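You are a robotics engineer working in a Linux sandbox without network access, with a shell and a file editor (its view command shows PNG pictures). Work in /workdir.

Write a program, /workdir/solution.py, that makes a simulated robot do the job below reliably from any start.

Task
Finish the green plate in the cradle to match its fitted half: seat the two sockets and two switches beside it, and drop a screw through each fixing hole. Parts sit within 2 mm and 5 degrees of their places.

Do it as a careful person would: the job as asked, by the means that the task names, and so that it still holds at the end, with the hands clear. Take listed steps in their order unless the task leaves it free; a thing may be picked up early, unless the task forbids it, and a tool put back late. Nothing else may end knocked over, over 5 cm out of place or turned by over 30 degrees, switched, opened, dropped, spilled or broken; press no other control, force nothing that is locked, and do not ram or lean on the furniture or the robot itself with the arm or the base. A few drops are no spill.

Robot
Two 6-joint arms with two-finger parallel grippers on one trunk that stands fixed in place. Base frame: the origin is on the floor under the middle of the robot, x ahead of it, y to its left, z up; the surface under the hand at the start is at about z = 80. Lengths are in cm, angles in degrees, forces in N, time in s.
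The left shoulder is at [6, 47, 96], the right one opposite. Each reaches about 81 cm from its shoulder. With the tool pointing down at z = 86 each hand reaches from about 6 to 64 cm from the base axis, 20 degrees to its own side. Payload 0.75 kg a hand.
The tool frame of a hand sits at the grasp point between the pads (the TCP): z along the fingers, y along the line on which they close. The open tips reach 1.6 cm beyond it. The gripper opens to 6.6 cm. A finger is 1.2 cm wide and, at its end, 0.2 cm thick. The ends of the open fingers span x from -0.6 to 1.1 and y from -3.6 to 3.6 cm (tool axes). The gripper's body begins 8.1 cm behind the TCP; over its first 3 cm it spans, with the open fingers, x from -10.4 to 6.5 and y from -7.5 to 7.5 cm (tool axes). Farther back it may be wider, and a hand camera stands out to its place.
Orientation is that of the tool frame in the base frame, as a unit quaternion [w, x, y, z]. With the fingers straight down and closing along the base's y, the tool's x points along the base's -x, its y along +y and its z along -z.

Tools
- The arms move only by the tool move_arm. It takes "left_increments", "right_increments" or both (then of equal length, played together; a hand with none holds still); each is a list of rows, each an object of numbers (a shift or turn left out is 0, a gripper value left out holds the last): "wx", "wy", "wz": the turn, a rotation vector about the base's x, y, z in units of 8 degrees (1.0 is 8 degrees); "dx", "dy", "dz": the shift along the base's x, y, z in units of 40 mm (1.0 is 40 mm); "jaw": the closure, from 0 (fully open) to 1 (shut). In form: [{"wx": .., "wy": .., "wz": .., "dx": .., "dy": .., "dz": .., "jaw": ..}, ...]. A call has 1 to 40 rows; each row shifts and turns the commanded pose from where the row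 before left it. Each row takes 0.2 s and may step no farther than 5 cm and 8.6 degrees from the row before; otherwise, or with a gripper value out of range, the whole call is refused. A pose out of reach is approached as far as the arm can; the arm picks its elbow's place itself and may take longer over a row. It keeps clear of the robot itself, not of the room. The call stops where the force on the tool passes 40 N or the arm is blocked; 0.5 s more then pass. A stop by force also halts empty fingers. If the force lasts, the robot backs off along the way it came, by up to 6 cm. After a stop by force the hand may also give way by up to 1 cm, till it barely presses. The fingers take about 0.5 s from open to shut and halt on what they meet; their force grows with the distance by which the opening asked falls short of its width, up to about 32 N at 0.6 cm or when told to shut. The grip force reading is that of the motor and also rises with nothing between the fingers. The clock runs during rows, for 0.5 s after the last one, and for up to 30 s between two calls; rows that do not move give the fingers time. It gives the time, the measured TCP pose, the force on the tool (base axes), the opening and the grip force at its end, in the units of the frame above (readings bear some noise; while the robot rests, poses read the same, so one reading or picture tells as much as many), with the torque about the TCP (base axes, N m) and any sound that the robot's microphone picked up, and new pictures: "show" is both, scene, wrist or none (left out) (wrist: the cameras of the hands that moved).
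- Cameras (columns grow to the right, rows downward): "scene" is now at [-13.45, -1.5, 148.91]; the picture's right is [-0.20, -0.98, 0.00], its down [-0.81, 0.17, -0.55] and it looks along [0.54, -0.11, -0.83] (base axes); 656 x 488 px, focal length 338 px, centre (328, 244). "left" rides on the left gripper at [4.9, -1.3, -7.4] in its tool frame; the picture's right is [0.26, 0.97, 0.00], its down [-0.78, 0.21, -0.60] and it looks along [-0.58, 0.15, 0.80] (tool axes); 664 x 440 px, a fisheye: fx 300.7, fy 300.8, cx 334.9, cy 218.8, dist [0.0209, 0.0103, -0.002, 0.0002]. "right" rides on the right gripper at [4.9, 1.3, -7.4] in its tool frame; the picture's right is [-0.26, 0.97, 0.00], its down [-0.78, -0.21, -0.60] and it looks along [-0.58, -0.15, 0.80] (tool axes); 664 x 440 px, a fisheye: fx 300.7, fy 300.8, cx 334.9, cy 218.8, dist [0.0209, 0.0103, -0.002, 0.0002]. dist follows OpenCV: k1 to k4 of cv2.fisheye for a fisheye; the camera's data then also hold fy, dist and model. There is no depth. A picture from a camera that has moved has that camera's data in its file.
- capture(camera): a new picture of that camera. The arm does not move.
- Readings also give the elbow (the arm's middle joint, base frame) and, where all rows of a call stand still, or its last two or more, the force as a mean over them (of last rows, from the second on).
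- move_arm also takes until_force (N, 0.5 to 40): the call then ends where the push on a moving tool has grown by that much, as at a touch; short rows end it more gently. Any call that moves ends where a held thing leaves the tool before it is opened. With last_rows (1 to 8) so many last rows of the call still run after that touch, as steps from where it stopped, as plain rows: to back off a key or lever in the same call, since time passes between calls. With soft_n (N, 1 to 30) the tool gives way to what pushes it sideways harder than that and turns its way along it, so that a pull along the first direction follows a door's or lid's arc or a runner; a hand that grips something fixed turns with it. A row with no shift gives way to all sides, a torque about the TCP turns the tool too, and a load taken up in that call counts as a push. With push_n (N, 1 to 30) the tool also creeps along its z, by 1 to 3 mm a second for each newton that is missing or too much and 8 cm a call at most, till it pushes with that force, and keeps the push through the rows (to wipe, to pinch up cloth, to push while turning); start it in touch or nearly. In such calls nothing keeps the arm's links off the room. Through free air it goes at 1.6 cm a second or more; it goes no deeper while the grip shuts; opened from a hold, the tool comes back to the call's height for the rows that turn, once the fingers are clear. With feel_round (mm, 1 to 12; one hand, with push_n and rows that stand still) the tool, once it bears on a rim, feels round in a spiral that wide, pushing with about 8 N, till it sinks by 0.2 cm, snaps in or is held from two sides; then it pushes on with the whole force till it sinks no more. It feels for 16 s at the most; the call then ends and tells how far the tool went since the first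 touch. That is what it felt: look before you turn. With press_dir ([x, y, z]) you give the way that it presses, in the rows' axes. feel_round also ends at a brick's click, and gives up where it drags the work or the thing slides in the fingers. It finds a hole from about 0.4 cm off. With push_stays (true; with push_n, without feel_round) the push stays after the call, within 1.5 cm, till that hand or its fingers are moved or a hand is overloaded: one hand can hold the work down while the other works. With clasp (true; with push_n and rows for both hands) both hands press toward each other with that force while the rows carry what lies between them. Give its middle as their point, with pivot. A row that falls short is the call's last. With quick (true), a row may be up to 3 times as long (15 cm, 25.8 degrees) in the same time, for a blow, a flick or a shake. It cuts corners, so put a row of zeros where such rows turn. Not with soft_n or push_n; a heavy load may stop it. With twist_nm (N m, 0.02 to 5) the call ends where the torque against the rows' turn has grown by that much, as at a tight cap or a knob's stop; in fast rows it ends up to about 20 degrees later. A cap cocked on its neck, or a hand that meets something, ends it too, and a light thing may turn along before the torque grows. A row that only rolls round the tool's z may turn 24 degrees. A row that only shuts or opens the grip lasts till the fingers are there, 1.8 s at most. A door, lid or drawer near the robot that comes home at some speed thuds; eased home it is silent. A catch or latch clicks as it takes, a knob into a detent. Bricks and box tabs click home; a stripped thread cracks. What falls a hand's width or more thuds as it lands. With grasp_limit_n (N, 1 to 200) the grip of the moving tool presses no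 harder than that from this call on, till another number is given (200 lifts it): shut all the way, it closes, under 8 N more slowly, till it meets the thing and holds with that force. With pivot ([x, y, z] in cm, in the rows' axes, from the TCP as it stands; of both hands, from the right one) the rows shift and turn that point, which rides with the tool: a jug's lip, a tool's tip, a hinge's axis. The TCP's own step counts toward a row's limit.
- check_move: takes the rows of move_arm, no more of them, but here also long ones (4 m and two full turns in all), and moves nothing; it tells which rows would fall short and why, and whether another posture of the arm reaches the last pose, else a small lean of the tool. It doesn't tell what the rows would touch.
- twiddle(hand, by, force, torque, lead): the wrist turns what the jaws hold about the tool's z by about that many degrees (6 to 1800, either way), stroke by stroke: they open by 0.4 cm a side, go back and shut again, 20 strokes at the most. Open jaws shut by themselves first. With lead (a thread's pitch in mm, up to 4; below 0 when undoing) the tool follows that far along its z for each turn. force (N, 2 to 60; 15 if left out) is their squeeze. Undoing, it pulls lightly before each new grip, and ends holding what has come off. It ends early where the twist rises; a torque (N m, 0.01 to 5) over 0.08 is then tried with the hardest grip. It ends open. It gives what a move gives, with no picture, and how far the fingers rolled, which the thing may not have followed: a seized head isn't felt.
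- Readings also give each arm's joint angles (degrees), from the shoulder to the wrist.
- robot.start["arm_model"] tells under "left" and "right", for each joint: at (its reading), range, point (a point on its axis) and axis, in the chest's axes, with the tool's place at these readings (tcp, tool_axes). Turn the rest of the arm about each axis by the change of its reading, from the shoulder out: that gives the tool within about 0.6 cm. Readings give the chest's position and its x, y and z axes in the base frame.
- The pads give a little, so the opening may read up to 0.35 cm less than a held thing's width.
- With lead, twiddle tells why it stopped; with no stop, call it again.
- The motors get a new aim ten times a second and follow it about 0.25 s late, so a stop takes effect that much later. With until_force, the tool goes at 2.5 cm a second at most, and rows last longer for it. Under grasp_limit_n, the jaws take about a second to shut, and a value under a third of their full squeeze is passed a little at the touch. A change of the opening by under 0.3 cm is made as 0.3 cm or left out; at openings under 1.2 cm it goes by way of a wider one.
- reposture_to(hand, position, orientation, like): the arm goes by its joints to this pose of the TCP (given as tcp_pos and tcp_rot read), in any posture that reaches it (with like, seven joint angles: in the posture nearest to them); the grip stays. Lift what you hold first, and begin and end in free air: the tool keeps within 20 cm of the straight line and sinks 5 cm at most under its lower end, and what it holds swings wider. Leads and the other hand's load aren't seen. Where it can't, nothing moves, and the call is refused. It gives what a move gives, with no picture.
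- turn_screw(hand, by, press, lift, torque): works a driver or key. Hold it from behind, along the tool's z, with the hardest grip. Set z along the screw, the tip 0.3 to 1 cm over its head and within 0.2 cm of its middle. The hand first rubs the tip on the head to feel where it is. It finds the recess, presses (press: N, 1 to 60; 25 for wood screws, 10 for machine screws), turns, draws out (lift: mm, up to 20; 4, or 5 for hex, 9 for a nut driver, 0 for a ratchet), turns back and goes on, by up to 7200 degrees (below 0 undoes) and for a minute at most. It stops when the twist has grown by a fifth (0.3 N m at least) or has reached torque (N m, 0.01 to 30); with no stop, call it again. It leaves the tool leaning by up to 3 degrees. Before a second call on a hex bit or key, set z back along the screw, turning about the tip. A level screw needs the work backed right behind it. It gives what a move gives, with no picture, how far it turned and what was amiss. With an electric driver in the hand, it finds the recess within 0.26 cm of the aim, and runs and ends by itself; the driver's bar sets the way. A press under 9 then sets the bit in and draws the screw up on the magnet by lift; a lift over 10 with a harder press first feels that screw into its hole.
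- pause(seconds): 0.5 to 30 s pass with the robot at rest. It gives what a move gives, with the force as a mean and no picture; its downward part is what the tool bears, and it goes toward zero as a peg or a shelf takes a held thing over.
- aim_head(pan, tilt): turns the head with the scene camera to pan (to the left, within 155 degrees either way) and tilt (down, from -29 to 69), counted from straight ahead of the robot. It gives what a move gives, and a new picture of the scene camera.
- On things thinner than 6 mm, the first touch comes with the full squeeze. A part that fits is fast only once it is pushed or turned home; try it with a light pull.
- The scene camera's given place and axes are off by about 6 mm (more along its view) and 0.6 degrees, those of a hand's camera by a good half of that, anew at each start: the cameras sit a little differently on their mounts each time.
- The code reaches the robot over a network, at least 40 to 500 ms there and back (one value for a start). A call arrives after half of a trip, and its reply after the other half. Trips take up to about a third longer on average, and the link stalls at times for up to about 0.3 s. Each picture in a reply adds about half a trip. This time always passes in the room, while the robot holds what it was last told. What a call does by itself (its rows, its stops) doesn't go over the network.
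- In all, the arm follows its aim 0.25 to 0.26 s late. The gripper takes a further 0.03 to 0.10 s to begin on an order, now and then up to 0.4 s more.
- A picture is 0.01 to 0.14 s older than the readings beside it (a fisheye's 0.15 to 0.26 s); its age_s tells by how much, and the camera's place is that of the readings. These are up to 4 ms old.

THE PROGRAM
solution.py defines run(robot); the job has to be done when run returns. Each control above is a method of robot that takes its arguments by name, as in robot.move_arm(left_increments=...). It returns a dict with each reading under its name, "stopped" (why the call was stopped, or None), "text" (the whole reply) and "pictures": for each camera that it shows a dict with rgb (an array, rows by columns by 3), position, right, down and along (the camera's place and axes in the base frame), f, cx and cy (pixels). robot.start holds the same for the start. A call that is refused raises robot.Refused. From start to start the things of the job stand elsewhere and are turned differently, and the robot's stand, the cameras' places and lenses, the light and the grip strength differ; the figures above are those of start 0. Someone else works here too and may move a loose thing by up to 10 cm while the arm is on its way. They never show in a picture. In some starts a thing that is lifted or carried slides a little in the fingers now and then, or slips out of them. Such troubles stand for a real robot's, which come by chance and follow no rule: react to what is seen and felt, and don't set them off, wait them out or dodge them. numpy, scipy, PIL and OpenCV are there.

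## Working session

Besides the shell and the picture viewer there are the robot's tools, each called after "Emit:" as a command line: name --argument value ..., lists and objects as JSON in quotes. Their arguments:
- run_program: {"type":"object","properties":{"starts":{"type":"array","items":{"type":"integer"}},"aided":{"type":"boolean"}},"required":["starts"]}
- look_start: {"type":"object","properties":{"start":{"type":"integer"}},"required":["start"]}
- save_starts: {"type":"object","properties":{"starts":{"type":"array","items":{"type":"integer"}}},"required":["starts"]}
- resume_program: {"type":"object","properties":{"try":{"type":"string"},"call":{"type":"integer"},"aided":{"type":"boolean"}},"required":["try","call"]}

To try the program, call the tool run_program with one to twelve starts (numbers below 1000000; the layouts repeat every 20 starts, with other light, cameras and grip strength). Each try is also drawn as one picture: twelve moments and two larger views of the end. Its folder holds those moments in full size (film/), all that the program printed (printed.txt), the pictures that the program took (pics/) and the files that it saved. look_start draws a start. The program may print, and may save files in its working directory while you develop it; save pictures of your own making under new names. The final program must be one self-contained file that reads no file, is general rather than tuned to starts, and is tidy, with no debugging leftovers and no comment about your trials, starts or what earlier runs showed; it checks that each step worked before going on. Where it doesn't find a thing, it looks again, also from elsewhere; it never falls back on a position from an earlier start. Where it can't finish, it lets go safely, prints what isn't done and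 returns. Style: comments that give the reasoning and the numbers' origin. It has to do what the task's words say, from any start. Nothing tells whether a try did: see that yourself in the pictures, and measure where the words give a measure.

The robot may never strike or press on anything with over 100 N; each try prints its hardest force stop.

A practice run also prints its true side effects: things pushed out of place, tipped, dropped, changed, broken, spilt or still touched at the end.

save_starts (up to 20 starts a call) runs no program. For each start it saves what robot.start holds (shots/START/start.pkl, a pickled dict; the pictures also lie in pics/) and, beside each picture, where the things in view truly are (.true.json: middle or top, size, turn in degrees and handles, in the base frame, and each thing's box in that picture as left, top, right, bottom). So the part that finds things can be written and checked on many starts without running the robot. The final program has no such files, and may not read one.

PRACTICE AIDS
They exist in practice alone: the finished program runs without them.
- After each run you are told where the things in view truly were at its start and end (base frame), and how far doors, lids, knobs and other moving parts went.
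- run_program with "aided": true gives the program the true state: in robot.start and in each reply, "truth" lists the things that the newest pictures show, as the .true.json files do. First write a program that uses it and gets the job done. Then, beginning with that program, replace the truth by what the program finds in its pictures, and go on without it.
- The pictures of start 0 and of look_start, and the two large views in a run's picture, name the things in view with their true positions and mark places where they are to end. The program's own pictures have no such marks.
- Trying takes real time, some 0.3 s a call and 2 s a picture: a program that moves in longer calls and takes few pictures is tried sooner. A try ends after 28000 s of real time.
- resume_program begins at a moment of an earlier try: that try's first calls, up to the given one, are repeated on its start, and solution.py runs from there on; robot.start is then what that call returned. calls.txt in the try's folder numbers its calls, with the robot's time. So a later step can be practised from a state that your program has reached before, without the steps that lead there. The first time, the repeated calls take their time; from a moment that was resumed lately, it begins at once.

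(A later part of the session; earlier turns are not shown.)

```bash
cd /workdir && grep -n "#DEV" src/*.py | wc -l; grep -n "#DEV" src/*.py | cut -c1-170
```

```text
40
src/c_cloth.py:159:        view.blocks, view.share = int((misfit < 4).sum()), (misfit < 4).mean()  #DEV
src/e_models.py:77:    print("mount", share, between(mount, inv(T)).round(3))  #DEV
src/e_models.py:192:    print("plate", [(round(s, 2), T[:2, 3]) for s, T in found])  #DEV
src/e_models.py:212:    print("block", round(found[0][0], 2), (inv(plate) @ T)[:2, 3], round(share, 2))  #DEV
src/h_arm.py:220:            print("   settle", k, error.round(2), self.force[2])  #DEV
src/k_scene.py:103:        print("   look", self.robot.n, arm.side, view.located, getattr(view, "blocks", 0), round(getattr(view, "share", 0), 2), between(arm.hand, view.
src/k_scene.py:181:        print("located", len(views))  #DEV
src/k_scene.py:206:            print("scale", scale, np.round(ratios, 3), np.round(weights / np.sum(weights), 2))  #DEV
src/k_scene.py:224:        print("fit plate", between(self.plate, T).round(3), round(share, 2), count)  #DEV
src/l_spot_parts.py:133:    print("perched", len(spots), sorted([(count, part.kind, round(float(part.score), 2)) for count, part in fits])[::-1][:4])  #DEV
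src/l_spot_parts.py:148:    print("   holes", scores.max().round(2))  #DEV
src/m_parts.py:24:        print("found", [(p.kind, round(float(p.score), 2), p.T[:2, 3].round(1).tolist()) for p in parts])  #DEV
src/m_parts.py:55:        print("examined", place.robot.n, part.kind, apply(part.T, part.box.mean(0)).round(2), round(angle(part.T[:3, 2], Z)), round(part.score, 2))  #DE
src/m_parts.py:131:        print("  measure", part.kind, T[:3, 3].round(2), round(yaw_of(T), 1), round(share, 2), [f[2] for f in fits])  #DEV
src/m_parts.py:140:        print("pick", part.kind, arm.side, direct, (inv(part.T) @ grasp)[:3, :3].round(2).tolist())  #DEV
src/m_parts.py:165:        print("  gripped", arm.opening, width)  #DEV
src/m_parts.py:179:        print("  first fit", part.sure, [fit[2] for fit in fits], between(centred, part.T)[:3].round(2))  #DEV
src/m_parts.py:219:                print("rescue", arm.side, round(cost), "lean", round(angle(T[:3, 2], -Z)), (inv(part.T) @ T)[:3, 1:].T.round(2).tolist())  #DEV
src/m_parts.py:238:        print("  gripped", arm.opening, apply(inv(T), arm.hand[:3, 3]).round(2))  #DEV
src/m_parts.py:267:        print("  hold", part.sure, (change * [1, 1, 1, 57, 57, 57]).round(2), "slide", round(slide, 2), "rest", round(rest @ weight @ rest, 1))  #DEV
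src/m_parts.py:286:        print("  stage", spot.round(1), swing, "short", round(short))  #DEV
src/m_parts.py:318:                print("  down", offset().round(2), round(lowest, 2))  #DEV
src/m_parts.py:333:        print("  seated", (off * [1, 1, 1, 57, 57, 57]).round(2), round(share, 2), count)  #DEV
src/p_spot_screws.py:151:    print("  state", slot[1], x, "dot", round(float(dot), 2), "width", round(width, 2))  #DEV
src/q_screws.py:30:        print("screws", [(round(float(s.score), 2), int(s.lying), s.head.round(1).tolist()) for s in place.screws])  #DEV
src/q_screws.py:54:        print("inspect", place.robot.n, [(round(float(s.score), 2), int(s.lying), s.head.round(1).tolist()) for s in found])  #DEV
src/q_screws.py:80:        if strays or stuck: say(place.robot.n, "review", len(self.open), stuck, [(round(float(s.score), 2), apply(inv(place.plate), s.head).round(1).to
src/q_screws.py:173:        print("grasp", screw.head.round(2), screw.lying, "cost", round(least), best[0], len(best[1]), "axis", (best[1][0][:3, :3].T @ screw.axis).roun
src/q_screws.py:184:        print("  seen", round(float(seen.score), 2), (seen.head - screw.head).round(2))  #DEV
src/q_screws.py:217:        print("  gripped", arm.opening, apply(hand, seen.head).round(2))  #DEV
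src/q_screws.py:278:        print("  straighten from", round(self.slant()), "tilt", round(angle(path[2][:3, 2], -Z)), "at", apply(inv(place.block), path[2][:3, 3]).round(
src/q_screws.py:307:        before = self.held  #DEV
src/q_screws.py:309:        print("  held", self.place.robot.n, self.held.head.round(2), "slant", round(self.slant(), 1), "lean", round(57 * self.held.axis[1], 1), "score
src/q_screws.py:328:        print("  hole", (target - under).round(2), round(share, 2))  #DEV
src/q_screws.py:334:            print("  peck", self.place.robot.n, (tip() - target).round(2))  #DEV
src/q_screws.py:339:                print("    on", (tip() - target).round(2))  #DEV
src/z_job.py:17:            checkpoint(self)  #DEV
src/z_job.py:21:                say(self.place.robot.n, str(trouble)[-75:])  #DEV
src/z_job.py:51:                say(self.place.robot.n, "letting go", str(trouble)[-75:])  #DEV
src/z_job.py:88:        say("gave up", robot.n, trouble)  #DEV
```

```bash
cd /workdir && sed -n 520,1120p solution.py
```

```text
    seen = clear[:, len(steps) // 2]
    found = seen & (best == k) & (b > contrast) & clear[rows, k - 1] & clear[rows, k + 1]
    return uv + offset[:, None] * across, across, seen, found


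def fit_outlines(T, sightings, prior, reaches, guess=None):
    """Moves the pose T till its outlines lie on the pictures' edges.

    sightings(T) lists (view, image, outline, contrast, free). `prior` is the 6 x 6 weight
    that ties T to the guess. Gives the pose, the share of the visible points that lie
    within a pixel of an edge, and the number of those.
    """
    guess = T if guess is None else guess
    for reach in reaches:
        matches, visible = [], 0
        for view, image, outline, contrast, free in sightings(T):
            uv, across, seen, found = find_edges(view, image, placed(T, outline), reach, contrast, free)
            matches.append((view, outline[found, 0], uv[found], across[found]))
            visible += seen.sum()
        for scale in (reach / 2, reach / 4, reach / 6):
            errors, J = [], []
            for view, model, uv, across in matches:
                points = apply(T, model)
                errors.append(((uv - view.project(points)) * across).sum(1))
                J.append((across[:, None] @ view.gain(points) @ motion_matrix(points - T[:3, 3]))[:, 0])
            errors, J = np.concatenate(errors), np.concatenate(J)
            JW = J.T / (1 + (errors / max(scale, 0.5)) ** 2)
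            T = nudged(T, np.linalg.solve(JW @ J + prior, JW @ errors + prior @ between(T, guess)))
    on_edge = int((np.abs(errors) < 1).sum())
    return T, on_edge / max(visible, 1), on_edge


def stiffness(shift, degrees):
    """The prior of a pose that is known to these amounts (each one number or three)."""
    return np.diag(np.r_[np.ones(3) * shift, np.radians(np.ones(3) * degrees)] ** -2.0)


# ---------------------------------------------------------------- the things' shapes
# All sizes are measured on the things, in close pictures. The plate's frame lies in the
# middle of its top, x across it and y toward the fitted half. A part's frame lies in the
# middle of its face, x along it; seated, its axes are the plate's.

PLATE_TOP = TABLE + 2.85
PLATE_SIZE = (7.8, 30.3)
SLOTS = [("socket", -2.33), ("switch", -5.85), ("switch", -8.11), ("socket", -11.63)]
CUT_OUT = {"socket": (3.574, 3.27), "switch": (3.574, 1.275)}
PART_LENGTH = 5.6
PART_WIDTH = {"socket": 4.5, "switch": 2.2}
PART_TOP = TABLE + 2.05          # a loose part stands on its terminals
FLANGE = 0.5
FACE = PLATE_TOP + FLANGE        # of a seated part
FIXING = 2.3                     # the fixing holes lie this far from a part's middle
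SOCKET_HOLES = [(1.154, 0, 0.71), (-0.197, 0.922, 0.46), (-0.197, -0.922, 0.46),
                (-1.098, 0.84, 0.46), (-1.098, -0.84, 0.46)]     # x, y, diameter; earth first
# Boxes, as two opposite corners. The cradle is a board with a U-shaped support at each end.
CRADLE = np.array([[-4.8, -16.4, -2.85], [4.8, 16.4, 0.15]])
CRADLE_PIECES = np.array([[[-4.8, -16.4, -2.85], [4.8, 16.4, -2.2]], [[-3.9, -16.4, -2.85], [3.9, 16.4, 0]],
                          [[-4.8, -16.4, -2.85], [4.8, -12.8, 0.15]], [[-4.8, 12.8, -2.85], [4.8, 16.4, 0.15]]])
ROW = np.array([[-2.8, -13.9, 0], [2.8, 13.9, FLANGE]])          # round the seated parts
BLOCK = np.array([[-2.8, -5.6, -1.4], [2.8, 5.6, 0]])            # the wooden block with holes for screws
BLOCK_TOP = TABLE + 1.4


def finger_outline(opening, eye):
    """The fingers' sharp edges that stand against the background, in the hand frame."""
    pieces = []
    for s in (1, -1):
        def inner(d):
            return np.array([-0.49 - 0.359 * d, s * (opening / 2 + 0.102 * d), -d])

        def outer(d):
            return np.array([0.49 + 0.198 * d, s * (opening / 2 + 0.206 + 0.448 * d), -d])
        pieces.append(segment(outer(0.2), outer(2.3), -s * Y, 0.08))
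        if opening > 2 and s * eye[1] < opening / 2 - 0.5:
            pieces.append(segment(inner(0), inner(0) + 0.98 * X, -Z, 0.05, 0.12))
            pieces.append(segment(inner(0.3), inner(3.5), s * Y, 0.1))
    return np.concatenate(pieces)


def hull_mask(lens, corners):
    """The pixels that a convex body covers, given its corners in the camera's frame."""
    flat = corners[:, :2] / np.maximum(corners[:, 2:], 0.05)
    ring = cv2.convexHull(np.float32(flat))[:, 0]
    ring = unit(np.c_[ring, np.ones(len(ring))])
    rim = np.concatenate([np.linspace(a, b, 12) for a, b in zip(ring, np.roll(ring, -1, 0))])
    return cv2.fillPoly(np.zeros(lens.pixels.shape[:2], np.uint8), [np.int32(lens.project(rim).round())], 1) > 0


def finger_mask(lens, mount, opening):
    """The pixels that the fingers cover: each is a wedge on a block."""
    mask = False
    for s in (1, -1):
        wedge = [(x, y, -d) for d in (0, 7.2) for x in (-0.49 - 0.359 * d, 0.49 + 0.198 * d)
                 for y in (0.102 * d, 0.206 + 0.448 * d)]
        block = [(x, y, -d) for x in (-1.8, 1.8) for y, d in ((0.6, 7.9), (1.6, 4.5), (3.5, 5.0), (4.0, 7.9))]
        for body in (wedge, block):
            mask = mask | hull_mask(lens, apply(inv(mount), (np.array(body) + opening / 2 * Y) * [1, s, 1]))
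    return mask


def fit_mount(mount, views):
    """The camera's pose in the hand frame, from how the fingers show at several openings."""
    frames = []
    for view in views:
        frame = copy.copy(view)
        frame.T = np.eye(4)
        frames.append((frame, 60 * np.log(view.high + 20)))

    def sightings(T):
        return [(frame, image, finger_outline(frame.opening, inv(T)[:3, 3]), 12, None) for frame, image in frames]
    T, share, _ = fit_outlines(inv(mount), sightings, stiffness(0.5, 0.1), (24, 16, 8, 4, 2))
    return inv(T) if share > 0.5 else mount


def plate_sightings(view, T, empty):
    """The plate's rim, and the cut-outs and holes of the slots that are still empty."""
    rim = rectangle(np.zeros(3), *PLATE_SIZE, 0.25, 1.0)
    found = [(view, view.green, rim, 10, view.free)]
    for kind, y in empty:
        inner = [rectangle(y * Y, *CUT_OUT[kind], 0.15, 0.2, -1)] + [hole((x, y, 0), 0.39, 8) for x in (FIXING, -FIXING)]
        found.append((view, view.rgb[..., 1], np.concatenate(inner), 10, view.free))
    return found


def part_holes(kind):
    return [(FIXING, 0, 0.32), (-FIXING, 0, 0.32)] + SOCKET_HOLES * (kind == "socket")


def darkness(view, points):
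    """How much darker than its surroundings the picture is at each point: near 1 in a hole."""
    return sample(view.pits, view.project(points))


def holes_show(view, kind, T):
    """The mean darkness where a part at T has its holes: about 0.6 if they are there, under 0.1 if 2 mm off."""
    return darkness(view, apply(T, np.multiply(part_holes(kind), (1, 1, 0)))).mean()


def part_sightings(view, T, kind):
    """A part's holes and the rim of its face. The rim is rounded, so the edge that shows
    moves round it with the line of sight; a side that faces the camera ends in a second edge."""
    eye, bevel = apply(inv(T), view.eye), 0.08
    half = np.array([PART_LENGTH, PART_WIDTH[kind], 0]) / 2
    face = [hole((x, y, 0), size) for x, y, size in part_holes(kind)]
    sides = []
    for out in (X, -X, Y, -Y):
        along = np.cross(Z, out)
        centre = out * (half - bevel) - bevel * Z
        grazed = unit(np.cross(along, eye - centre))
        top = centre + bevel * (grazed if grazed[2] > 0 else unit(out - grazed[2] * Z))
        face.append(segment(top - along * half, top + along * half, out, 0.15, 0.25))
        if grazed[2] < -0.3:
            bottom = centre - (FLANGE - 2 * bevel) * Z + bevel * grazed
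            sides.append(segment(bottom - along * half, bottom + along * half, grazed, 0.3, 0.25))
    found = [(view, view.low, np.concatenate(face), 10, view.free)]
    return found + [(view, 100 * view.low / (view.high + 10), outline, 8, view.free) for outline in sides]


def fit_part(view, kind, T, prior, reaches=(8, 4, 2, 2)):
    return fit_outlines(T, lambda T: part_sightings(view, T, kind), prior, reaches)


def fit_seated(view, kind, seat):
    """The same for a part that lies in its slot, where it has about 1 mm of play."""
    return fit_part(view, kind, seat, stiffness((0.1, 0.1, 0.001), (0.01, 0.01, 1)), (5, 3, 2))


def part_pieces(kind):
    """The boxes of a part's flange, and of its body from the terminals to the rocker."""
    flange, body = np.array([PART_LENGTH, PART_WIDTH[kind]]) / 2, np.array(CUT_OUT[kind]) / 2 - 0.1
    return np.array([[[*-flange, -FLANGE], [*flange, 0]], [[*-body, TABLE - PART_TOP], [*body, 0.35 * (kind == "switch")]]])


def grid_points(centre, half, cell, z):
    """A level grid of world points; its columns run along x and its rows along y."""
    steps = np.arange(-round(half / cell), round(half / cell) + 1) * cell
    x, y = np.meshgrid(centre[0] + steps, centre[1] + steps)
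    return np.dstack([x, y, np.full(x.shape, z)])


def within(points, centre, length, width):
    return (np.abs(points[..., :2] - centre[:2]) < (length / 2, width / 2)).all(-1)


def laid_out(views, layers, points):
    """The pictures' layers at these world points, as a mean in which near views count most."""
    total, weight = 0, 1e-9
    for view in views:
        uv = view.project(points)
        seen = (sample(view.free, uv) * (((points - view.eye) / 20) ** 2).sum(-1) ** -2)[..., None]
        total = total + seen * np.dstack([sample(np.float32(layer), uv) for layer in layers(view)])
        weight = weight + seen
    return np.float32(total / weight)


def find_shape(views, layers, stencil, size, centre, reach, z, yaws, cell, least):
    """Lays the pictures' layers out on the level z and slides and turns a stencil over them.
    Gives the matches that score at least so much of 1, best first, as (score, pose)."""
    points = grid_points(centre, reach + size, cell, z)
    image = laid_out(views, layers, points)
    best, best_yaw = -np.inf, 0
    for yaw in yaws:
        weights = np.float32(np.dstack(stencil(grid_points((0, 0), size, cell, 0) @ turn(Z, yaw))))
        scores = cv2.matchTemplate(image, weights, cv2.TM_CCORR) / weights.clip(0).sum()
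        best, best_yaw = np.maximum(best, scores), np.where(scores > best, yaw, best_yaw)
    rim = len(weights) // 2
    return [(best[v, u], pose(turn(Z, best_yaw[v, u]), points[v + rim, u + rim]))
            for v, u in peaks(best, least, int(0.6 * rim))]


def find_plate(views, centre, reach, yaws, cell, least, empty=SLOTS):
    """The green plate, told from other green things by its size and its white half.
    It scores 0.7 to 0.9, less under glare, and they score under 0.5."""
    def layers(view):
        return view.leafy, view.white * ~view.leafy

    def stencil(points):
        plate, fitted = within(points, 0 * Y, *PLATE_SIZE), within(points, 7 * Y, PART_LENGTH, 13.8)
        cut = np.any([within(points, y * Y, *CUT_OUT[kind]) for kind, y in SLOTS], 0)
        for kind, y in set(SLOTS) - set(empty):
            fitted |= within(points, y * Y, PART_LENGTH, PART_WIDTH[kind])
        around = within(points, 0 * Y, *np.add(PLATE_SIZE, 3))
        green = plate & ~fitted & ~cut
        return green - 0.5 * (around & ~green), fitted - 0.5 * (plate & ~fitted)
    found = find_shape(views, layers, stencil, 17, centre, reach, PLATE_TOP, yaws, cell, least)
    return found[0][1] if found else None


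def find_block(views, plate):
    """The wooden block that holds screws: a brown patch of its size with cloth all round."""
    def layers(view):
        r, g, b = cv2.split(blur(view.rgb, 0.7))
        return (r > 1.1 * g) & (r < 1.9 * g) & (g > 1.1 * b), view.magenta

    def stencil(points):
        top, around = (within(points, 0 * Y, *(2 * BLOCK[1, :2] + rim)) for rim in (0, 2))
        return top - 0.5 * (around & ~top), -1.0 * top
    found = find_shape(views, layers, stencil, 7, apply(plate, -28 * Y), 14, BLOCK_TOP,
                       yaw_of(plate) + np.arange(-90, 90, 6), 0.2, 0.55)
    if not found:
        return None
    rim = rectangle(-0.04 * Z, *(2 * BLOCK[1, :2] - 0.04), 0.2, 0.5)          # its edges are rounded
    T, share, _ = fit_outlines(found[0][1], lambda T: [(view, view.rgb[..., 1], rim, 8, view.free) for view in views],
                               stiffness((1, 1, 1e-4), (1e-3, 1e-3, 5)), (8, 4, 2))
    return T if share > 0.3 else found[0][1]


def box_corners(T, box):
    return apply(T, [(x, y, z) for x in box[:, 0] for y in box[:, 1] for z in box[:, 2]])


def box_distance(points, T, box):
    local = apply(inv(T), points)
    return np.linalg.norm(local - np.clip(local, *box), axis=-1)


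def kept_over(T, opening, level):
    """A hand's pose, raised if need be till its lowest fingertip corner is on this level."""
    return shifted(T, Z * max(level + 0.5 * abs(T[2, 0]) + (opening / 2 + 0.2) * abs(T[2, 1]) - T[2, 3], 0))


def hand_points(opening):
    """Points on the fingers and on the front of the gripper's body, in the hand frame."""
    fingers = [(x, s * (opening / 2 + y), -d) for s in (1, -1) for d in (0, 0.5, 1, 1.5, 2.2, 3, 4, 5)
               for x in (-0.49 - 0.359 * d, 0, 0.49 + 0.198 * d) for y in (0.102 * d, 0.206 + 0.448 * d)]
    body = [(x, y, -9.65) for x in np.linspace(-10.7, 6.3, 9) for y in np.linspace(-7.5, 7.5, 9)]
    return np.array(fingers), np.array(body)


# ---------------------------------------------------------------- the arms

def aimed(yaw, tilt=0.0):
    """The hand's axes. At 0, 0 the fingers point down and close along y, with the camera on
    the near side. A tilt turns them about that closing line; above 0 the camera rises."""
    return turn(Z, yaw) @ turn(Y, tilt) @ np.diag([-1.0, 1, -1])


def bearing(v):
    return np.degrees(np.arctan2(v[1], v[0]))


class Chain:
    """An arm's kinematics, from the joints to the hand frame: the tool's axes, with the
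    origin midway between the ends of the fingertips."""
    USED = [0, 1, 3, 4, 5, 6]                     # the model's third joint is a blank
    TIPS = pose(None, (0.27, 0, 1.55))            # the hand frame in the tool frame

    def __init__(self, start, side):
        model = start["arm_model"][side]
        chest = pose(np.array(start["chest axes"]).T, start["chest position"])
        self.rest = np.radians(np.array(model["at"])[self.USED])
        self.low, self.high = np.radians(np.array(model["range"])[self.USED]).T
        self.points = apply(chest, np.array(model["point"])[self.USED])
        self.axes = unit(np.array(model["axis"])[self.USED] @ chest[:3, :3].T)
        axes = Rotation.from_matrix(np.array(model["tool_axes"]).T).as_matrix()
        self.hand = chest @ pose(axes, model["tcp"]) @ self.TIPS
        self.shoulder = self.points[1]

    def links(self, q):
        """The hand's pose, and a point and the direction of each joint's axis."""
        T, points, axes = np.eye(4), [], []
        for point, axis, change in zip(self.points, self.axes, q - self.rest):
            points.append(T[:3, :3] @ point + T[:3, 3])
            axes.append(T[:3, :3] @ axis)
< truncated 39 characters >ange)[0]
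            T = T @ pose(R, point - R @ point)
        return T @ self.hand, np.array(points), np.array(axes)

    def forward(self, q):
        return self.links(q)[0]

    def jacobian(self, q):
        T, points, axes = self.links(q)
        return T, np.vstack([np.cross(axes, T[:3, 3] - points).T, axes.T])

    def loads(self, q):
        """Gravity's torque on each joint, with upper arm, forearm and hand weighing 1 each."""
        T, points, axes = self.links(q)
        load = np.zeros(6)
        for a, b, borne in ((points[1], points[2], 2), (points[2], points[4], 3), (points[4], T[:3, 3], 6)):
            load[:borne] += (np.cross((a + b) / 2 - points[:borne], -Z) * axes[:borne]).sum(1)
        return load

    def seed(self, goal):
        """The usual elbow-up posture, with the waist and the last joint turned to the goal."""
        q = np.radians([0.0, 15, 95, 0, 70, 0])
        for k in (0, 5):
            T, points, axes = self.links(q)
            a, b = (M[:3, 1] if k else M[:3, 3] - points[0] for M in (T, goal))
            q[k] = np.radians((bearing(b) - bearing(a) + 180) % 360 - 180) * np.sign(axes[k, 2])
        return np.clip(q, self.low, self.high)

    def inverse(self, goal, q):
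        """The joints near q that give this hand pose, or None."""
        weight = np.array([1, 1, 1, 20, 20, 20.0])
        for _ in range(25):
            T, J = self.jacobian(q)
            error, J = between(T, goal) * weight, J * weight[:, None]
            if np.abs(error).max() < 1e-3:
                return q
            step = np.linalg.solve(J.T @ J + 0.2 * np.eye(6), J.T @ error)
            q = np.clip(q + step * min(1, 0.4 / np.abs(step).max()), self.low, self.high)
        return None


class Trouble(Exception):
    """A step did not work; the caller looks again and retries, or gives up."""


class Lag:
    """By how much the joints rest short of their command, learnt from every move (Kalman).

    Its five causes, six numbers each: the offset of the robot's aim from ours, sag under
    load, friction, the growth of friction with load, and a remainder that goes with the place.
    """
    # Means and spreads are those of slow ramps of each joint in both ways (cm and degrees).
    FRICTION = np.radians([0.33, 0.3, 0.3, 0.1, 0.1, 0.3])
    GROWTH = np.radians([0, 0.004, 0.003, 0, 0, 0])
    SPREAD = np.r_[0.5, 0.5, 0.5, np.radians([1, 1, 1] + [0, 0.01, 0.02, 0.05, 0.05, 0] + [0.12] * 6
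                                            + [0, 0.003, 0.003, 0.01, 0.01, 0] + [0.15] * 6)]
    DRIFT = np.r_[0.003, 0.003, 0.003, np.radians([0.03] * 3), np.zeros(24)]
    JERK = np.radians([0.1, 0.13, 0.16, 0.15, 0.15, 0.2])

    def __init__(self, chain):
        self.chain = chain
        self.causes = np.r_[np.zeros(12), self.FRICTION, self.GROWTH, np.zeros(6)]
        self.doubt = np.diag(self.SPREAD ** 2)

    def terms(self, q, way):
        load = self.chain.loads(q)
        weight = np.array([1, 1, 1, 20, 20, 20.0])
        J = self.chain.jacobian(q)[1] * weight[:, None]
        back = np.linalg.solve(J.T @ J + np.eye(6), J.T * weight)
        return np.hstack([back, np.diag(load), np.diag(way), np.diag(way * np.abs(load)), np.eye(6)])

    def command(self, q, way=np.zeros(6)):
        """The command at which the joints slide through q in this way (1, -1), or rest (0)."""
        return q + self.terms(q, way) @ self.causes

    def learn(self, q, way, command, travelled):
        kept = np.r_[np.ones(24), np.full(6, np.exp(-travelled / 0.4))]
        self.causes = self.causes * kept
        self.doubt = self.doubt * np.outer(kept, kept) + np.diag(self.SPREAD ** 2 * (1 - kept ** 2) + self.DRIFT ** 2)
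        H = self.terms(q, way)
        noise = self.JERK + (way == 0) * 2 * self.FRICTION
        gain = self.doubt @ H.T @ np.linalg.inv(H @ self.doubt @ H.T + np.diag(noise ** 2))
        self.causes = self.causes + gain @ (command - q - H @ self.causes)
        self.doubt = self.doubt - gain @ H @ self.doubt


class Arm:
    """One arm: where its hand truly is, and how to get it somewhere in spite of friction."""
    WIDE = 6.6
    # Corners of the gripper's body in the hand frame, from the robot's description.
    BODY = np.array([[x, y, -9.65] for x in (-10.7, 6.3) for y in (-7.5, 7.5)])

    def __init__(self, robot, side):
        self.robot, self.side = robot, side
        self.chain = Chain(robot.start, side)
        self.lag = Lag(self.chain)
        self.command = self.chain.rest.copy()
        self.jaw = 0.0
        self.holds = None
        self.take(robot.start)
        picture = robot.start["pictures"][side]
        self.lens = Lens(picture)
        self.mount = inv(self.chain.forward(self.q)) @ View(picture, self.lens).read
        self.sightings = []                  # readings and true camera pose of located pictures
        self.errors = np.zeros(self.error_terms(self.q).shape[1])
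        self.rest_error = np.zeros(6)

    def take(self, reply):
        """Notes a reply. The joints read to 0.1 degree only; the TCP's reading refines them."""
        q = np.radians(np.array(reply[self.side + "_joint angles"])[Chain.USED])
        w, *xyz = reply[self.side + "_tcp_rot"]
        hand = pose(Rotation.from_quat([*xyz, w]).as_matrix(), reply[self.side + "_tcp_pos"]) @ Chain.TIPS
        T, J = self.chain.jacobian(q)
        weight = np.array([150, 150, 150, 1700, 1700, 1700.0])
        A = np.vstack([J * weight[:, None], 2000 * np.eye(6)])
        self.q = q + np.linalg.lstsq(A, np.r_[between(T, hand) * weight, np.zeros(6)], rcond=None)[0]
        self.opening, self.force = reply[self.side + "_opening"], reply[self.side + "_force"]

    # ------------------------------------------------------------ true pose

    def error_terms(self, q):
        """How the hand's true pose departs from its reading, per usual amount of each
        cause: joint zeros and scales, sag, the place of the base, the hand's own set."""
        T, J = self.chain.jacobian(q)
        base = np.vstack([motion_matrix((T[:3, 3] - self.chain.shoulder)[None])[0], np.eye(6)[3:]])
        return np.hstack([J * 0.05, J * np.sin(q) * 0.005, J * np.cos(q) * 0.005,
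                          J * self.chain.loads(q) * 0.001, base * [1, 1, 0.3, 0.003, 0.003, 0.02],
                          np.kron(np.eye(2), T[:3, :3]) * [0.1, 0.1, 0.1, 0.01, 0.01, 0.01]])

    def note(self, q, camera):
        self.sightings.append((self.chain.forward(q), self.error_terms(q), camera))

    def learn(self):
        """Fits those causes to all located pictures (good to 0.2 mm and 0.1 degree). What is
        left in the newest is kept too, so that hand and target agree with that picture."""
        weight = np.array([50, 50, 50, 500, 500, 500.0])
        A = np.concatenate([terms * weight[:, None] for _, terms, _ in self.sightings])
        b = np.concatenate([between(read, camera @ inv(self.mount)) * weight
                            for read, _, camera in self.sightings])
        trust = np.ones(len(b))
        for _ in range(3):
            self.errors = np.linalg.solve(A.T * trust @ A + np.eye(A.shape[1]), A.T * trust @ b)
            trust = 1 / (1 + ((b - A @ self.errors) / 3) ** 2)
        self.rest_error = (b - A @ self.errors)[-6:] / weight

    def error(self, q):
        return self.error_terms(q) @ self.errors + self.rest_error

    def hand_at(self, q):
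        return nudged(self.chain.forward(q), self.error(q))

    @property
    def hand(self):
        return self.hand_at(self.q)

    def solve(self, goal, q):
        """The joints near q at which the hand truly has this pose, or None."""
        for _ in range(3):
            if q is not None:
                q = self.chain.inverse(nudged(goal, -self.error(q)), q)
        return q

    def stretch(self, goal):
        """How far the wrist, 21.5 behind the fingertips, would be from the shoulder; 61 at the most."""
        return np.linalg.norm(apply(goal, -21.5 * Z) - self.chain.shoulder)

    def posture(self, goal):
        """The joints for a pose that the arm takes with ease, else None: 8 degrees off the
        joints' ends, elbow and wrist bent, and the gripper's body off the arm's own foot."""
        q = self.solve(goal, self.chain.seed(goal))
        if q is None or min((q - self.chain.low).min(), (self.chain.high - q).min()) < np.radians(8):
            return None
        near = apply(goal, np.vstack([self.BODY, self.BODY * [1, 0, 1], self.BODY * [0, 1, 1]])) - self.chain.shoulder
        if q[2] < np.radians(38) or q[4] < np.radians(18) or abs(q[3]) > 1.6 or np.hypot(*near.T[:2]).min() < 12:
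            return None
        return q

    # ------------------------------------------------------------ moving

    def send(self, commands, **options):
        """Plays joint commands as rows. The robot keeps its aim to 0.01 cm, so the rows are
        differences of rounded places; else the roundings would add up."""
        tcp = [self.chain.forward(q) @ inv(Chain.TIPS) for q in [self.command] + commands]
        rows = []
        for A, B in zip(tcp, tcp[1:]):
            shift, spin = B[:3, 3].round(2) - A[:3, 3].round(2), np.degrees(between(A, B)[3:])
            parts = int(max(np.linalg.norm(shift) / 4.9, np.linalg.norm(spin) / 8.4)) + 1
            values = np.r_[shift / 4, spin / 8] / parts
            rows += [dict(zip(("dx", "dy", "dz", "wx", "wy", "wz"), values.tolist()), jaw=self.jaw)] * parts
        for k in range(0, len(rows), 40):
            reply = self.robot.move_arm(**{self.side + "_increments": rows[k:k + 40]}, **options)
            self.take(reply)
            if reply["stopped"]:
                self.command = self.q.copy()
                self.lag.doubt[:6, :6] += np.diag(Lag.SPREAD[:6] ** 2)
                raise Trouble(f"the {self.side} arm {reply['stopped'].split(';')[0]}")
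        self.command = commands[-1]

    def follow(self, path, free=True):
        """Takes the joints along a path. Each is commanded ahead by its friction while it
        moves and left without strain at the end, so that it does not creep. Only a move
        through free air tells of the lag; a joint that stayed stuck has at least the friction that held it."""
        path = np.array([self.q, *path])
        steps = np.diff(path, axis=0)
        ways = np.sign(steps) * (np.abs(steps) > 1e-6) * (np.ptp(path, axis=0) > np.radians(0.08))
        commands = [self.lag.command(q, way) for q, way in zip(path[1:], ways)]
        relaxed = self.lag.command(path[-1])
        self.send(commands + [commands[-1], relaxed])
        if free:
            run = np.zeros(6)
            for step in steps:
                run = np.where(step * run < 0, 0, run) + step
            run += self.q - path[-1]
            short = path[-1] - self.q
            stuck = (np.abs(run) < np.radians(0.2)) & (np.abs(short) > np.radians(0.3))
            way = np.where(stuck, np.sign(short), np.sign(run) * (np.abs(run) > np.radians(0.2)))
            driven = np.where(way * ways[-1] > 0, commands[-1], relaxed)
            self.lag.learn(self.q, way, driven, np.abs(path[-1] - path[0]).max())

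    def glide(self, postures, pace=3.0, free=True):
        """Passes through the postures at up to `pace` cm a row and eases into the last one:
        joints that arrive slowly come to rest nearest to where they should."""
        postures = np.array([self.q, *postures])
        poses = [self.chain.forward(q) for q in postures]
        moves = np.array([between(A, B) for A, B in zip(poses, poses[1:])])
        lengths = np.maximum(np.linalg.norm(moves[:, :3], axis=1), 25 * np.linalg.norm(moves[:, 3:], axis=1))
        marks = np.r_[0, np.cumsum(lengths + 1e-6)]
        stations, step = [0.0], 0.25
        while stations[-1] < marks[-1]:
            step = min(pace, 2 * step, max(0.4 * (marks[-1] - stations[-1]), 0.1))
            stations.append(stations[-1] + step)
        self.follow(np.transpose([np.interp(stations[1:], marks, joint) for joint in postures.T]), free)

    def straight(self, goals, q):
        """Postures along straight lines from q through these poses."""
        postures, start = [], self.hand_at(q)
        for goal in goals:
            move = between(start, goal)
            count = int(np.linalg.norm(move * [1, 1, 1, 15, 15, 15]) / 1.5) + 1
            for k in range(count):
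                q = self.solve(nudged(start, move * (k + 1) / count), q)
                if q is None:
                    raise Trouble(f"out of the {self.side} arm's reach")
                postures.append(q)
            start = goal
        return postures

    def line(self, *goals, pace=1.5, free=True):
        self.glide(self.straight(goals, self.q), pace, free)

    def settle(self, goal, tolerance, back, tries=6):
        """Goes to a pose till the fingertips are within the tolerance (hand axes) of it. A joint
        that has stopped does not start again by a hair, so every second try backs off first.
        In free air the upward force reads under 4 N; what a blocked arm has learnt is void."""
        lag = copy.copy(self.lag)
        for k in range(tries):
            self.line(*[shifted(goal, back)] * (k > 0 and k % 2 == 0), goal, pace=1.0)
            error = apply(inv(goal), self.hand[:3, 3])
            if (np.abs(error) < tolerance).all():
                return
            if self.force[2] > 7 and self.hand[2, 3] - goal[2, 3] > 0.25:
                self.lag = lag
                raise Trouble(f"the {self.side} hand has met something")

    def travel(self, goal, floor):
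        """Goes to a pose: up till the fingertips are at the floor height, across by the
        joints with the gripper's body over that height too, and down."""
        end = self.posture(goal)
        if end is None:
            raise Trouble(f"out of the {self.side} arm's reach")

        def lifted(T):
            lowest = min(apply(T, [3.3 * Y, -3.3 * Y])[:, 2].min(), apply(T, self.BODY)[:, 2].min())
            return shifted(T, Z * max(0, floor - lowest))
        up, down = self.straight([lifted(self.hand)], self.q), self.straight([lifted(goal)], end)[::-1]
        across = []
        for q in np.linspace(up[-1], down[0], int(np.abs(up[-1] - down[0]).max() / 0.1) + 2)[1:-1]:
            raised = self.solve(lifted(self.hand_at(q)), q)
            across.append(q if raised is None else raised)
        self.glide(up + across + down + [end])

    def set_jaw(self, opening):
        """The fingers take this opening during the next move."""
        self.jaw = float(np.clip(1 - opening / self.WIDE, 0, 1))

    def grip(self, opening, rows=3, **options):
        self.set_jaw(opening)
        self.send([self.command] * rows, **options)

    def release(self, opening, rise=4):
        """Lets go without strain in the arm, which would else jump, and lifts the hand."""
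        self.follow([self.q], free=False)
        self.grip(opening)
        self.holds = None
        self.line(shifted(self.hand, rise * Z))
```

```bash
cd /workdir && sed -n 1120,1500p solution.py
```

```text
# ---------------------------------------------------------------- the workplace

class Workplace:
    """The arms, the cameras and what is known of the table."""
    HIGH = TABLE + 8.0           # a travel height well over all that stands in reach
    OTHERS = 11.0                # other people's work begins this far behind the plate's middle
    # Places to look at, in the plate's frame: the plate, the strip before it, the table beyond its empty end.
    ROUND = [(-12, -14), (-14, -17), (-14, -24), (-13, -33), (-6, -35), (3, -33), (-6, -27), (3, -24),
             (-6, -19), (3, -14), (-2, -7), (-13, -5), (-2, 2), (-13, 6)]

    def __init__(self, robot):
        self.robot = robot
        self.left, self.right = Arm(robot, "left"), Arm(robot, "right")
        self.scene_lens = Lens(robot.start["pictures"]["scene"])
        self.cloth = self.plate = self.block = None
        self.empty = list(SLOTS)
        self.parts, self.screws = [], []     # the loose ones

    def obstacles(self):
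        """The poses and boxes of all that stands on the table."""
        boxes = [(self.plate, box) for box in (*CRADLE_PIECES, ROW)] + [(self.block, BLOCK)]
        boxes += [(thing.T, thing.box) for thing in self.parts + self.screws]
        return [(T, box) for T, box in boxes if T is not None]

    def floor(self, points):
        """The height of the surface under each point."""
        on_plate = apply(inv(self.plate), points)
        on_block = self.block is not None and within(apply(inv(self.block), points), 0 * Z, *(2 * BLOCK[1, :2] - 0.2))
        return np.select([within(on_plate, 0 * Z, *(2 * ROW[1, :2])), within(on_plate, 0 * Z, *PLATE_SIZE), on_block],
                         [FACE, PLATE_TOP, BLOCK_TOP], TABLE)[()]

    def clearance(self, T, opening, floor=TABLE):
        """The room that a hand at T has: the least of the fingers' distance from what rises over the floor
        and the gripper body's from things and table, less 1 cm, as its shape is known only roughly."""
        fingers, body = (apply(T, points) for points in hand_points(opening))
        room = body[:, 2].min() - TABLE - 1
        for at, box in self.obstacles():
            room = min(room, box_distance(body, at, box).min() - 1)
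            if box_corners(at, box)[:, 2].max() > floor + 0.25:
                room = min(room, box_distance(fingers, at, box).min())
        return room

    def free_spots(self, thing, arm):
        """Bare places on the cloth near a thing, where this arm can set it down and the right
        one take it upright (26 to 52 cm from a shoulder). The best come first."""
        spots = grid_points((-28, 0), 40, 1.5, TABLE - PLATE_TOP).reshape(-1, 3)
        spots = apply(self.plate, spots[spots[:, 0] < self.OTHERS - 4])
        room = np.min([box_distance(spots, T, box) for T, box in self.obstacles()], 0)
        room = np.minimum(room, np.add(self.cloth.inland(spots), 2))
        right, own = (np.linalg.norm((spots - one.chain.shoulder)[:, :2], axis=1) for one in (self.right, arm))
        cost = (np.maximum(np.abs(right - 39) - 13, 0) + np.maximum(np.abs(own - 39) - 13, 0) + np.maximum(7 - room, 0)
                + 0.1 * np.linalg.norm(spots - thing.T[:3, 3], axis=1))
        good = (room > 4.2) & (right < 58)
        if not good.any():
            raise Trouble("there is no room to set a thing down")
        return spots[good][np.argsort(cost[good])]

    def park(self, arm):
        """Takes a hand straight ahead of its shoulder, out of the other's way and the head's view."""
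        goal = pose(aimed(0), arm.chain.shoulder + (26, 0, 3))
        if np.abs(between(arm.hand, goal) * [1, 1, 1, 20, 20, 20]).max() > 4:
            arm.travel(goal, self.HIGH)

    def make_way(self, arm):
        """Readies an empty hand for work: the other one parks, and its own fingers open."""
        self.park(self.left if arm is self.right else self.right)
        arm.set_jaw(arm.WIDE)

    def overview(self, target):
        """A picture from the head, turned to the target. The plate, once known, sets it right."""
        way = target - self.robot.start["pictures"]["scene"]["position"]
        reply = self.robot.aim_head(pan=float(bearing(way)), tilt=float(min(angle(way, Z) - 90, 68)))
        view = View(reply["pictures"]["scene"], self.scene_lens)
        if self.plate is not None:
            plate = find_plate([view], self.plate[:3, 3], 4, [yaw_of(self.plate)], 0.2, 0.4, self.empty)
            if plate is not None:
                view.T = shifted(view.T, (self.plate - plate)[:3, 3])
        return view

    def picture(self, arm):
        view = View(self.robot.capture(camera=arm.side)["pictures"][arm.side], arm.lens)
        view.q, view.opening = arm.q, arm.opening
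        view.T, view.read = arm.hand @ arm.mount, arm.chain.forward(arm.q) @ arm.mount
        view.free = np.float32(~grown(finger_mask(arm.lens, arm.mount, arm.opening), 3)
                               & (arm.lens.all_rays[..., 2] > 0.5))
        view.pattern, view.is_cloth = cloth_pattern(view)
        self.mask_fixtures(view)
        return view

    def mask_fixtures(self, view):
        """Wood looks like the yellow stripes, but stands higher and would mislead the map."""
        view.is_cloth *= view.free
        for T, box in ((self.plate, CRADLE + [0 * Z, 0.6 * Z]), (self.block, BLOCK)):
            if T is not None:
                view.is_cloth *= ~grown(hull_mask(view.lens, box_corners(inv(view.T) @ T, box)), 12)

    def look(self, arm):
        """A picture with its camera's true pose, from which the arm learns its own."""
        view = self.picture(arm)
        view.located = self.cloth.locate(view, 24 if arm.sightings else 64, 0.55)
        if view.located:
            arm.note(view.q, view.T)
            arm.learn()
        return view

    def lookout(self, arm, target, distance, swing=0, slant=0):
        """A hand pose whose camera has the target in the free part of its picture, with the
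        line of sight as near to this slant from the plumb line as the arm's reach allows."""
        sight = turn(Y, -12) @ Z
        yaw = bearing(target - arm.chain.shoulder) + swing
        for tilt in sorted((12, 24, 0, 36, -12, -24, -36), key=lambda tilt: abs(abs(tilt - 12) - slant)):
            R = aimed(yaw, tilt)
            T = pose(R, target - R @ (distance * sight + arm.mount[:3, 3]))
            T[2, 3] = max(T[2, 3], PLATE_TOP + 3.5)
            if arm.posture(T) is not None:
                return T
        return None

    def visit(self, arm, target, distance, swing=0, slant=0):
        """A picture from such a lookout, or None if there is none in reach."""
        T = self.lookout(arm, target, distance, swing, slant)
        if T is None:
            return None
        self.make_way(arm)
        arm.travel(T, self.HIGH)
        return self.look(arm)

    def cover(self, arm, target):
        """Extends the map to the target, in steps that overlap what is known of it. An arm that
        has not found itself on the map yet begins with a look at the known part, which the
        right one first carries to where both reach, beside the plate's fitted end."""
        if not arm.sightings:
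            shared = apply(self.plate, (-10, 20, TABLE - PLATE_TOP))
            self.cover(self.right, np.array([min(shared[0], 38), np.clip(shared[1], -3, 3), TABLE]))
        for _ in range(6):
            middles = np.array(self.cloth.middles)
            way = (target - middles) * (1, 1, 0)
            k = np.argmin(np.linalg.norm(way, axis=1))
            distance = np.linalg.norm(way[k])
            if distance < 7 and arm.sightings:
                return
            steps = (min(distance, 11),) if arm.sightings else (0, 5, 10)
            view = next(filter(None, (self.visit(arm, middles[k] + step * unit(way[k]), 20) for step in steps)), None)
            if view is None or not view.located:
                return
            self.cloth.add(view)

    def survey(self):
        """Finds the plate and the block and maps the cloth round them. Gives the pictures."""
        self.cloth, self.plate, self.block = Cloth(), None, None
        for arm in (self.left, self.right):
            self.park(arm)
            view = View(self.robot.start["pictures"][arm.side], arm.lens)
            view.opening = self.robot.start[arm.side + "_opening"]
            arm.mount = fit_mount(arm.mount, [view])
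        for least, y in itertools.product((0.55, 0.35), (-15, -45, 25)):
            scene = self.overview(np.array([40, y, TABLE]))
            plate = find_plate([scene], (40, y), 35, np.arange(0, 360, 4), 0.4, least)
            if plate is not None:
                break
        else:
            raise Trouble("the green plate is not in view")

        arm, views = self.right, []
        for k, spot in enumerate(self.ROUND):
            T = self.lookout(arm, apply(plate, (*spot, TABLE - PLATE_TOP)), 18)
            if T is None:
                continue
            arm.set_jaw((6.6, 5.5, 4.4)[k % 3])
            arm.travel(T, self.HIGH)
            view = self.picture(arm)
            if not views or self.cloth.locate(view, 48, 0.35):
                views.append(view)
                self.cloth.add(view)
                if len(views) in (2, 3, 6):
                    self.settle_map(arm, views)
        arm.mount = fit_mount(arm.mount, views)
        self.settle_map(arm, views)
        self.plate = find_plate(views, plate[:3, 3], 7, yaw_of(plate) + np.arange(-10, 11), 0.2, 0.5)
        if self.plate is None:
            raise Trouble("the hand's camera does not find the plate")
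        self.block = find_block(views, self.plate)
        for view in views:
            self.mask_fixtures(view)
        self.settle_map(arm, views)
        self.block = find_block(views, self.plate)
        return views

    def settle_map(self, arm, views):
        """Fits the map's pictures together, and the arm's errors to them. Pictures alone leave
        the scale open: it comes from the plate, once that is found."""
        adjust(views)
        if self.plate is not None:
            self.fit_plate(views, (10, 6, 3))
            ratios, weights = [], []
            for view in views:
                T, share, count = fit_outlines(self.plate, lambda T: plate_sightings(view, T, self.empty),
                                               stiffness(2, 0.02), (4, 2, 2))
                ratios.append((view.eye[2] - T[2, 3] + PLATE_TOP - TABLE) / (view.eye[2] - TABLE))
                weights.append(1e-9 + (share > 0.6) * count ** 2 * np.linalg.norm(view.eye - apply(T, -6 * Y)) ** -8.0 * 20 ** 8)
            scale, middle = np.average(ratios, weights=weights), apply(self.plate, (TABLE - PLATE_TOP) * Z)
            for view in views:
                view.T = shifted(view.T, (scale - 1) * (view.eye - middle))
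            self.fit_plate(views, (4, 2))
        self.cloth = Cloth(views)
        arm.sightings = []
        for view in views:
            arm.note(view.q, view.T)
        arm.learn()

    def plate_views(self):
        """Two close pictures of the half that is to be fitted."""
        views = [self.visit(self.right, apply(self.plate, y * Y), 14) for y in (-4, -10)]
        return [view for view in views if view is not None]

    def fit_plate(self, views, reaches):
        T, share, count = fit_outlines(self.plate, lambda T: [s for v in views for s in plate_sightings(v, T, self.empty)],
                                       stiffness((1, 1, 1e-4), (1e-3, 1e-3, 5)), reaches)
        if share > 0.4:
            self.plate = T
        return share > 0.4


# ---------------------------------------------------------------- seeing sockets and switches

class Part:
    def __init__(self, kind, T, score):
        self.kind, self.T, self.score = kind, T, score
        self.corners = np.concatenate([box_corners(np.eye(4), box) for box in part_pieces(kind)])
        self.box = np.array([self.corners.min(0), self.corners.max(0)])
        self.held = None                     # its pose in the hand frame
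        self.sure = False                    # whether that is known well enough for the slot

    @property
    def stands(self):
        return angle(self.T[:3, 2], Z) < 12 and abs(self.T[2, 3] - PART_TOP) < 0.45


def spot_parts(view, plate, centre, reach):
    """The loose parts in a picture, roughly: white patches of a part's shape with cloth round them."""
    found = []
    for kind, width in PART_WIDTH.items():
        def stencil(points):
            face, around = (within(points, 0 * X, PART_LENGTH + rim, width + rim) for rim in (0, 1.8))
            return [face - 0.7 * face.sum() * (around & ~face) / (around & ~face).sum()]
        found += [(score, kind, T) for score, T in find_shape([view], lambda view: [view.white], stencil, 4.6, centre,
                                                              reach, PART_TOP, range(0, 180, 6), 0.2, 0.55)]
    parts = []
    for score, kind, T in sorted(found, key=lambda match: -match[0]):
        ring = view.project(apply(T, rectangle(np.zeros(3), PART_LENGTH + 3, PART_WIDTH[kind] + 3, 0.3, 0)[:, 0]))
        on_cloth = sample(view.magenta * view.free, ring).sum() > 0.2 * sample(view.free, ring).sum()
        if on_cloth and all(box_distance(T[:3, 3], at, box) > 0.6
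                            for at, box in [(plate, CRADLE)] + [(part.T, part.box) for part in parts]):
            parts.append(Part(kind, T, score))
    return parts


def loose_pale(view, place):
    """Each pixel's vote, 1 to -1, on whether it shows a loose part; 0 where it cannot tell."""
    known = view.free
    for kind, y in [(kind, -y) for kind, y in SLOTS] + [slot for slot in SLOTS if slot not in place.empty]:
        seated = inv(view.T) @ place.plate @ pose(None, (0, y, FLANGE))
        known = known * ~grown(hull_mask(view.lens, box_corners(seated, part_pieces(kind)[0])), 3)
    return np.float32((2 * view.pale - 1) * known)


def spot_patches(view, place, centre, reach):
    """The middles of the colourless patches on cloth or plate that may be a part, however it lies."""
    points, votes = grid_points(centre, reach, 0.2, TABLE + 1.2), loose_pale(view, place)
    ground = view.free * (view.magenta | view.leafy)
    patches = []
    for at in peaks(blur(sample(votes, view.project(points)), 3), 0.15, 18):
        ring = view.project(points[at] + circle(5, 36))
        seen = sample(view.free, ring).sum()
        if sample(ground, ring).sum() > 0.2 * seen and sample(votes, ring).sum() < -0.2 * seen:
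            patches.append(points[at])
    return patches


def fit_tumbled(views, place, centre):
    """The part at a patch, in whatever pose its silhouettes fit these pictures best.
    Its score is the mean vote inside them less that just outside, halved: 1 at best."""
    cell, frames = 0.1, []
    for view in views:
        sight = unit(centre - view.eye)
        right = unit(np.cross(sight, X))
        frame = pose(np.column_stack([right, np.cross(sight, right), sight]), centre)
        votes = sample(loose_pale(view, place), view.project(apply(frame, grid_points((0, 0), 7, cell, 0))))
        frames.append((inv(frame), np.linalg.norm(centre - view.eye), votes))
    levels = set(place.floor(centre + circle(3)))

    def silhouettes(corners):
        for into, distance, votes in frames:
            local = apply(into, corners)
            uv = local[:, :2] * distance / (distance + local[:, 2:]) / cell + len(votes) // 2
            mask = np.zeros(votes.shape, np.uint8)
            for piece in np.int32(16 * uv).reshape(2, 8, 2):
                cv2.fillConvexPoly(mask, cv2.convexHull(piece), 1, cv2.LINE_8, 4)
            yield votes, mask

    def tried(part, T):
        """The part at T, let down till it rests on something, with the sum of the votes for it."""
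        corners = apply(T, part.corners)
        gap = (corners[:, 2] - place.floor(corners)).min()
        T = shifted(T, -min(max(gap, 0), corners[:, 2].min() - TABLE) * Z)
        return sum(votes[mask > 0].sum() for votes, mask in silhouettes(apply(T, drawn(part)))), T

    def drawn(part):
        """Without the terminals, which are brass."""
        return np.maximum(part.corners, part.box[0] + 0.5 * Z)
    fits = []
    for kind in {slot[0] for slot in place.empty}:
        part, starts = Part(kind, None, 0), []
        for R, floor in itertools.product(Rotation.random(1500, random_state=0).as_matrix(), levels):
            middle = R @ (0, 0, -0.5)
            height = floor + middle[2] - (part.corners @ R[2]).min()
            starts.append(tried(part, pose(R, views[0].meet(centre - views[0].eye, height) - middle)))
        fits_of_kind = sorted(starts, key=lambda fit: -fit[0])
        for step, kept in ((0.6, 40), (0.3, 24), (0.15, 12), (0.07, 6), (0.03, 2)):
            climbed = []
            for fit in fits_of_kind[:kept]:
                for _ in range(8):
                    before = fit[0]
                    for move in np.vstack([np.eye(6), -np.eye(6)]) * step * (1, 1, 1, 0.5, 0.5, 0.5):
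                        fit = max(fit, tried(part, nudged(fit[1], move)), key=lambda fit: fit[0])
                    if fit[0] == before:
                        break
                climbed.append(fit)
            fits_of_kind = sorted(climbed, key=lambda fit: -fit[0])
        total, part.T = fits_of_kind[0]
        fits.append((total, part))
    part = max(fits, key=lambda fit: fit[0])[1]
    shapes = list(silhouettes(apply(part.T, drawn(part))))
    inside = np.concatenate([votes[mask > 0] for votes, mask in shapes])
    outside = np.concatenate([votes[grown(mask, 4) & ~grown(mask, 1)] for votes, mask in shapes])
    part.score = (inside.sum() / (np.abs(inside).sum() + 50) - outside.sum() / (np.abs(outside).sum() + 1)) / 2
    return part


def fit_perched(views, centre, kinds):
    """A part that stands on top of the seated ones, or None. White on white leaves no silhouette,
    but its fixing holes are two points, well over the plate, that are dark in all pictures."""
    levels = np.array([grid_points(centre, 7, 0.06, FACE + height) for height in np.arange(1, 3, 0.08)])
    dark = np.array([blur(np.sort([darkness(view, level) for view in views], 0)[:3].mean(0), 1.5) for level in levels])
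    spots = [levels[dark[:, v, u].argmax(), v, u] for v, u in peaks(dark.max(0), 0.25, 10)[:30]]
    fits = []
    for (a, b), kind in itertools.product(itertools.permutations(spots, 2), kinds):
        if abs(np.linalg.norm(a - b) - 2 * FIXING) < 0.2:
            x, y = unit(a - b), unit(np.cross(Z, a - b))
            T, share, count = fit_outlines(pose(np.column_stack([x, y, np.cross(x, y)]), (a + b) / 2),
                                           lambda T: [s for view in views for s in part_sightings(view, T, kind)],
                                           stiffness(0.2, 6), (8, 4, 2, 2))
            fits.append((count, Part(kind, T, min(share, np.median([holes_show(view, kind, T) for view in views])))))
    return max([fit for fit in fits if fit[1].score > 0.35], key=lambda fit: fit[0], default=(0, None))[1]


def fit_held(view, kind, held):
    """A part's pose between the fingers, with view.T in the hand frame, or None.

    Flat pads let it only slide and pivot about the closing line. The fixing holes lie on a
    parallel to that line, so they tell the slide; the outline then tells the pivoting.
    """
    spots = grid_points((0, 0), 2.0, 0.03, 0)[..., [0, 2, 1]]
    ring = circle(0.38, 8) @ held[:3, :3].T
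    scores = np.min([darkness(view, spots + at) - np.max([darkness(view, spots + at + r) for r in ring], 0) / 2
                     for at in apply(held, [FIXING * X, -FIXING * X])], 0)
    scores = blur(scores, 2) - 0.1 * np.linalg.norm(spots, axis=-1)
    if scores.max() < 0.08:
        return None
    held = shifted(held, spots.reshape(-1, 3)[np.argmax(scores)])
    fits = []
    for pitch in range(-50, 51, 5):
        T, _, count = fit_part(view, kind, nudged(held, [0, 0, 0, 0, np.radians(pitch), 0]),
                               stiffness((0.01, 0.05, 0.01), 0.1), (3, 2))
        fits.append((count - min(2 * abs(pitch), 22), T))
    return max(fits, key=lambda fit: fit[0])[1]


def stands_for(T, other):
    """T or T turned end for end, whichever is nearer to the other pose."""
```

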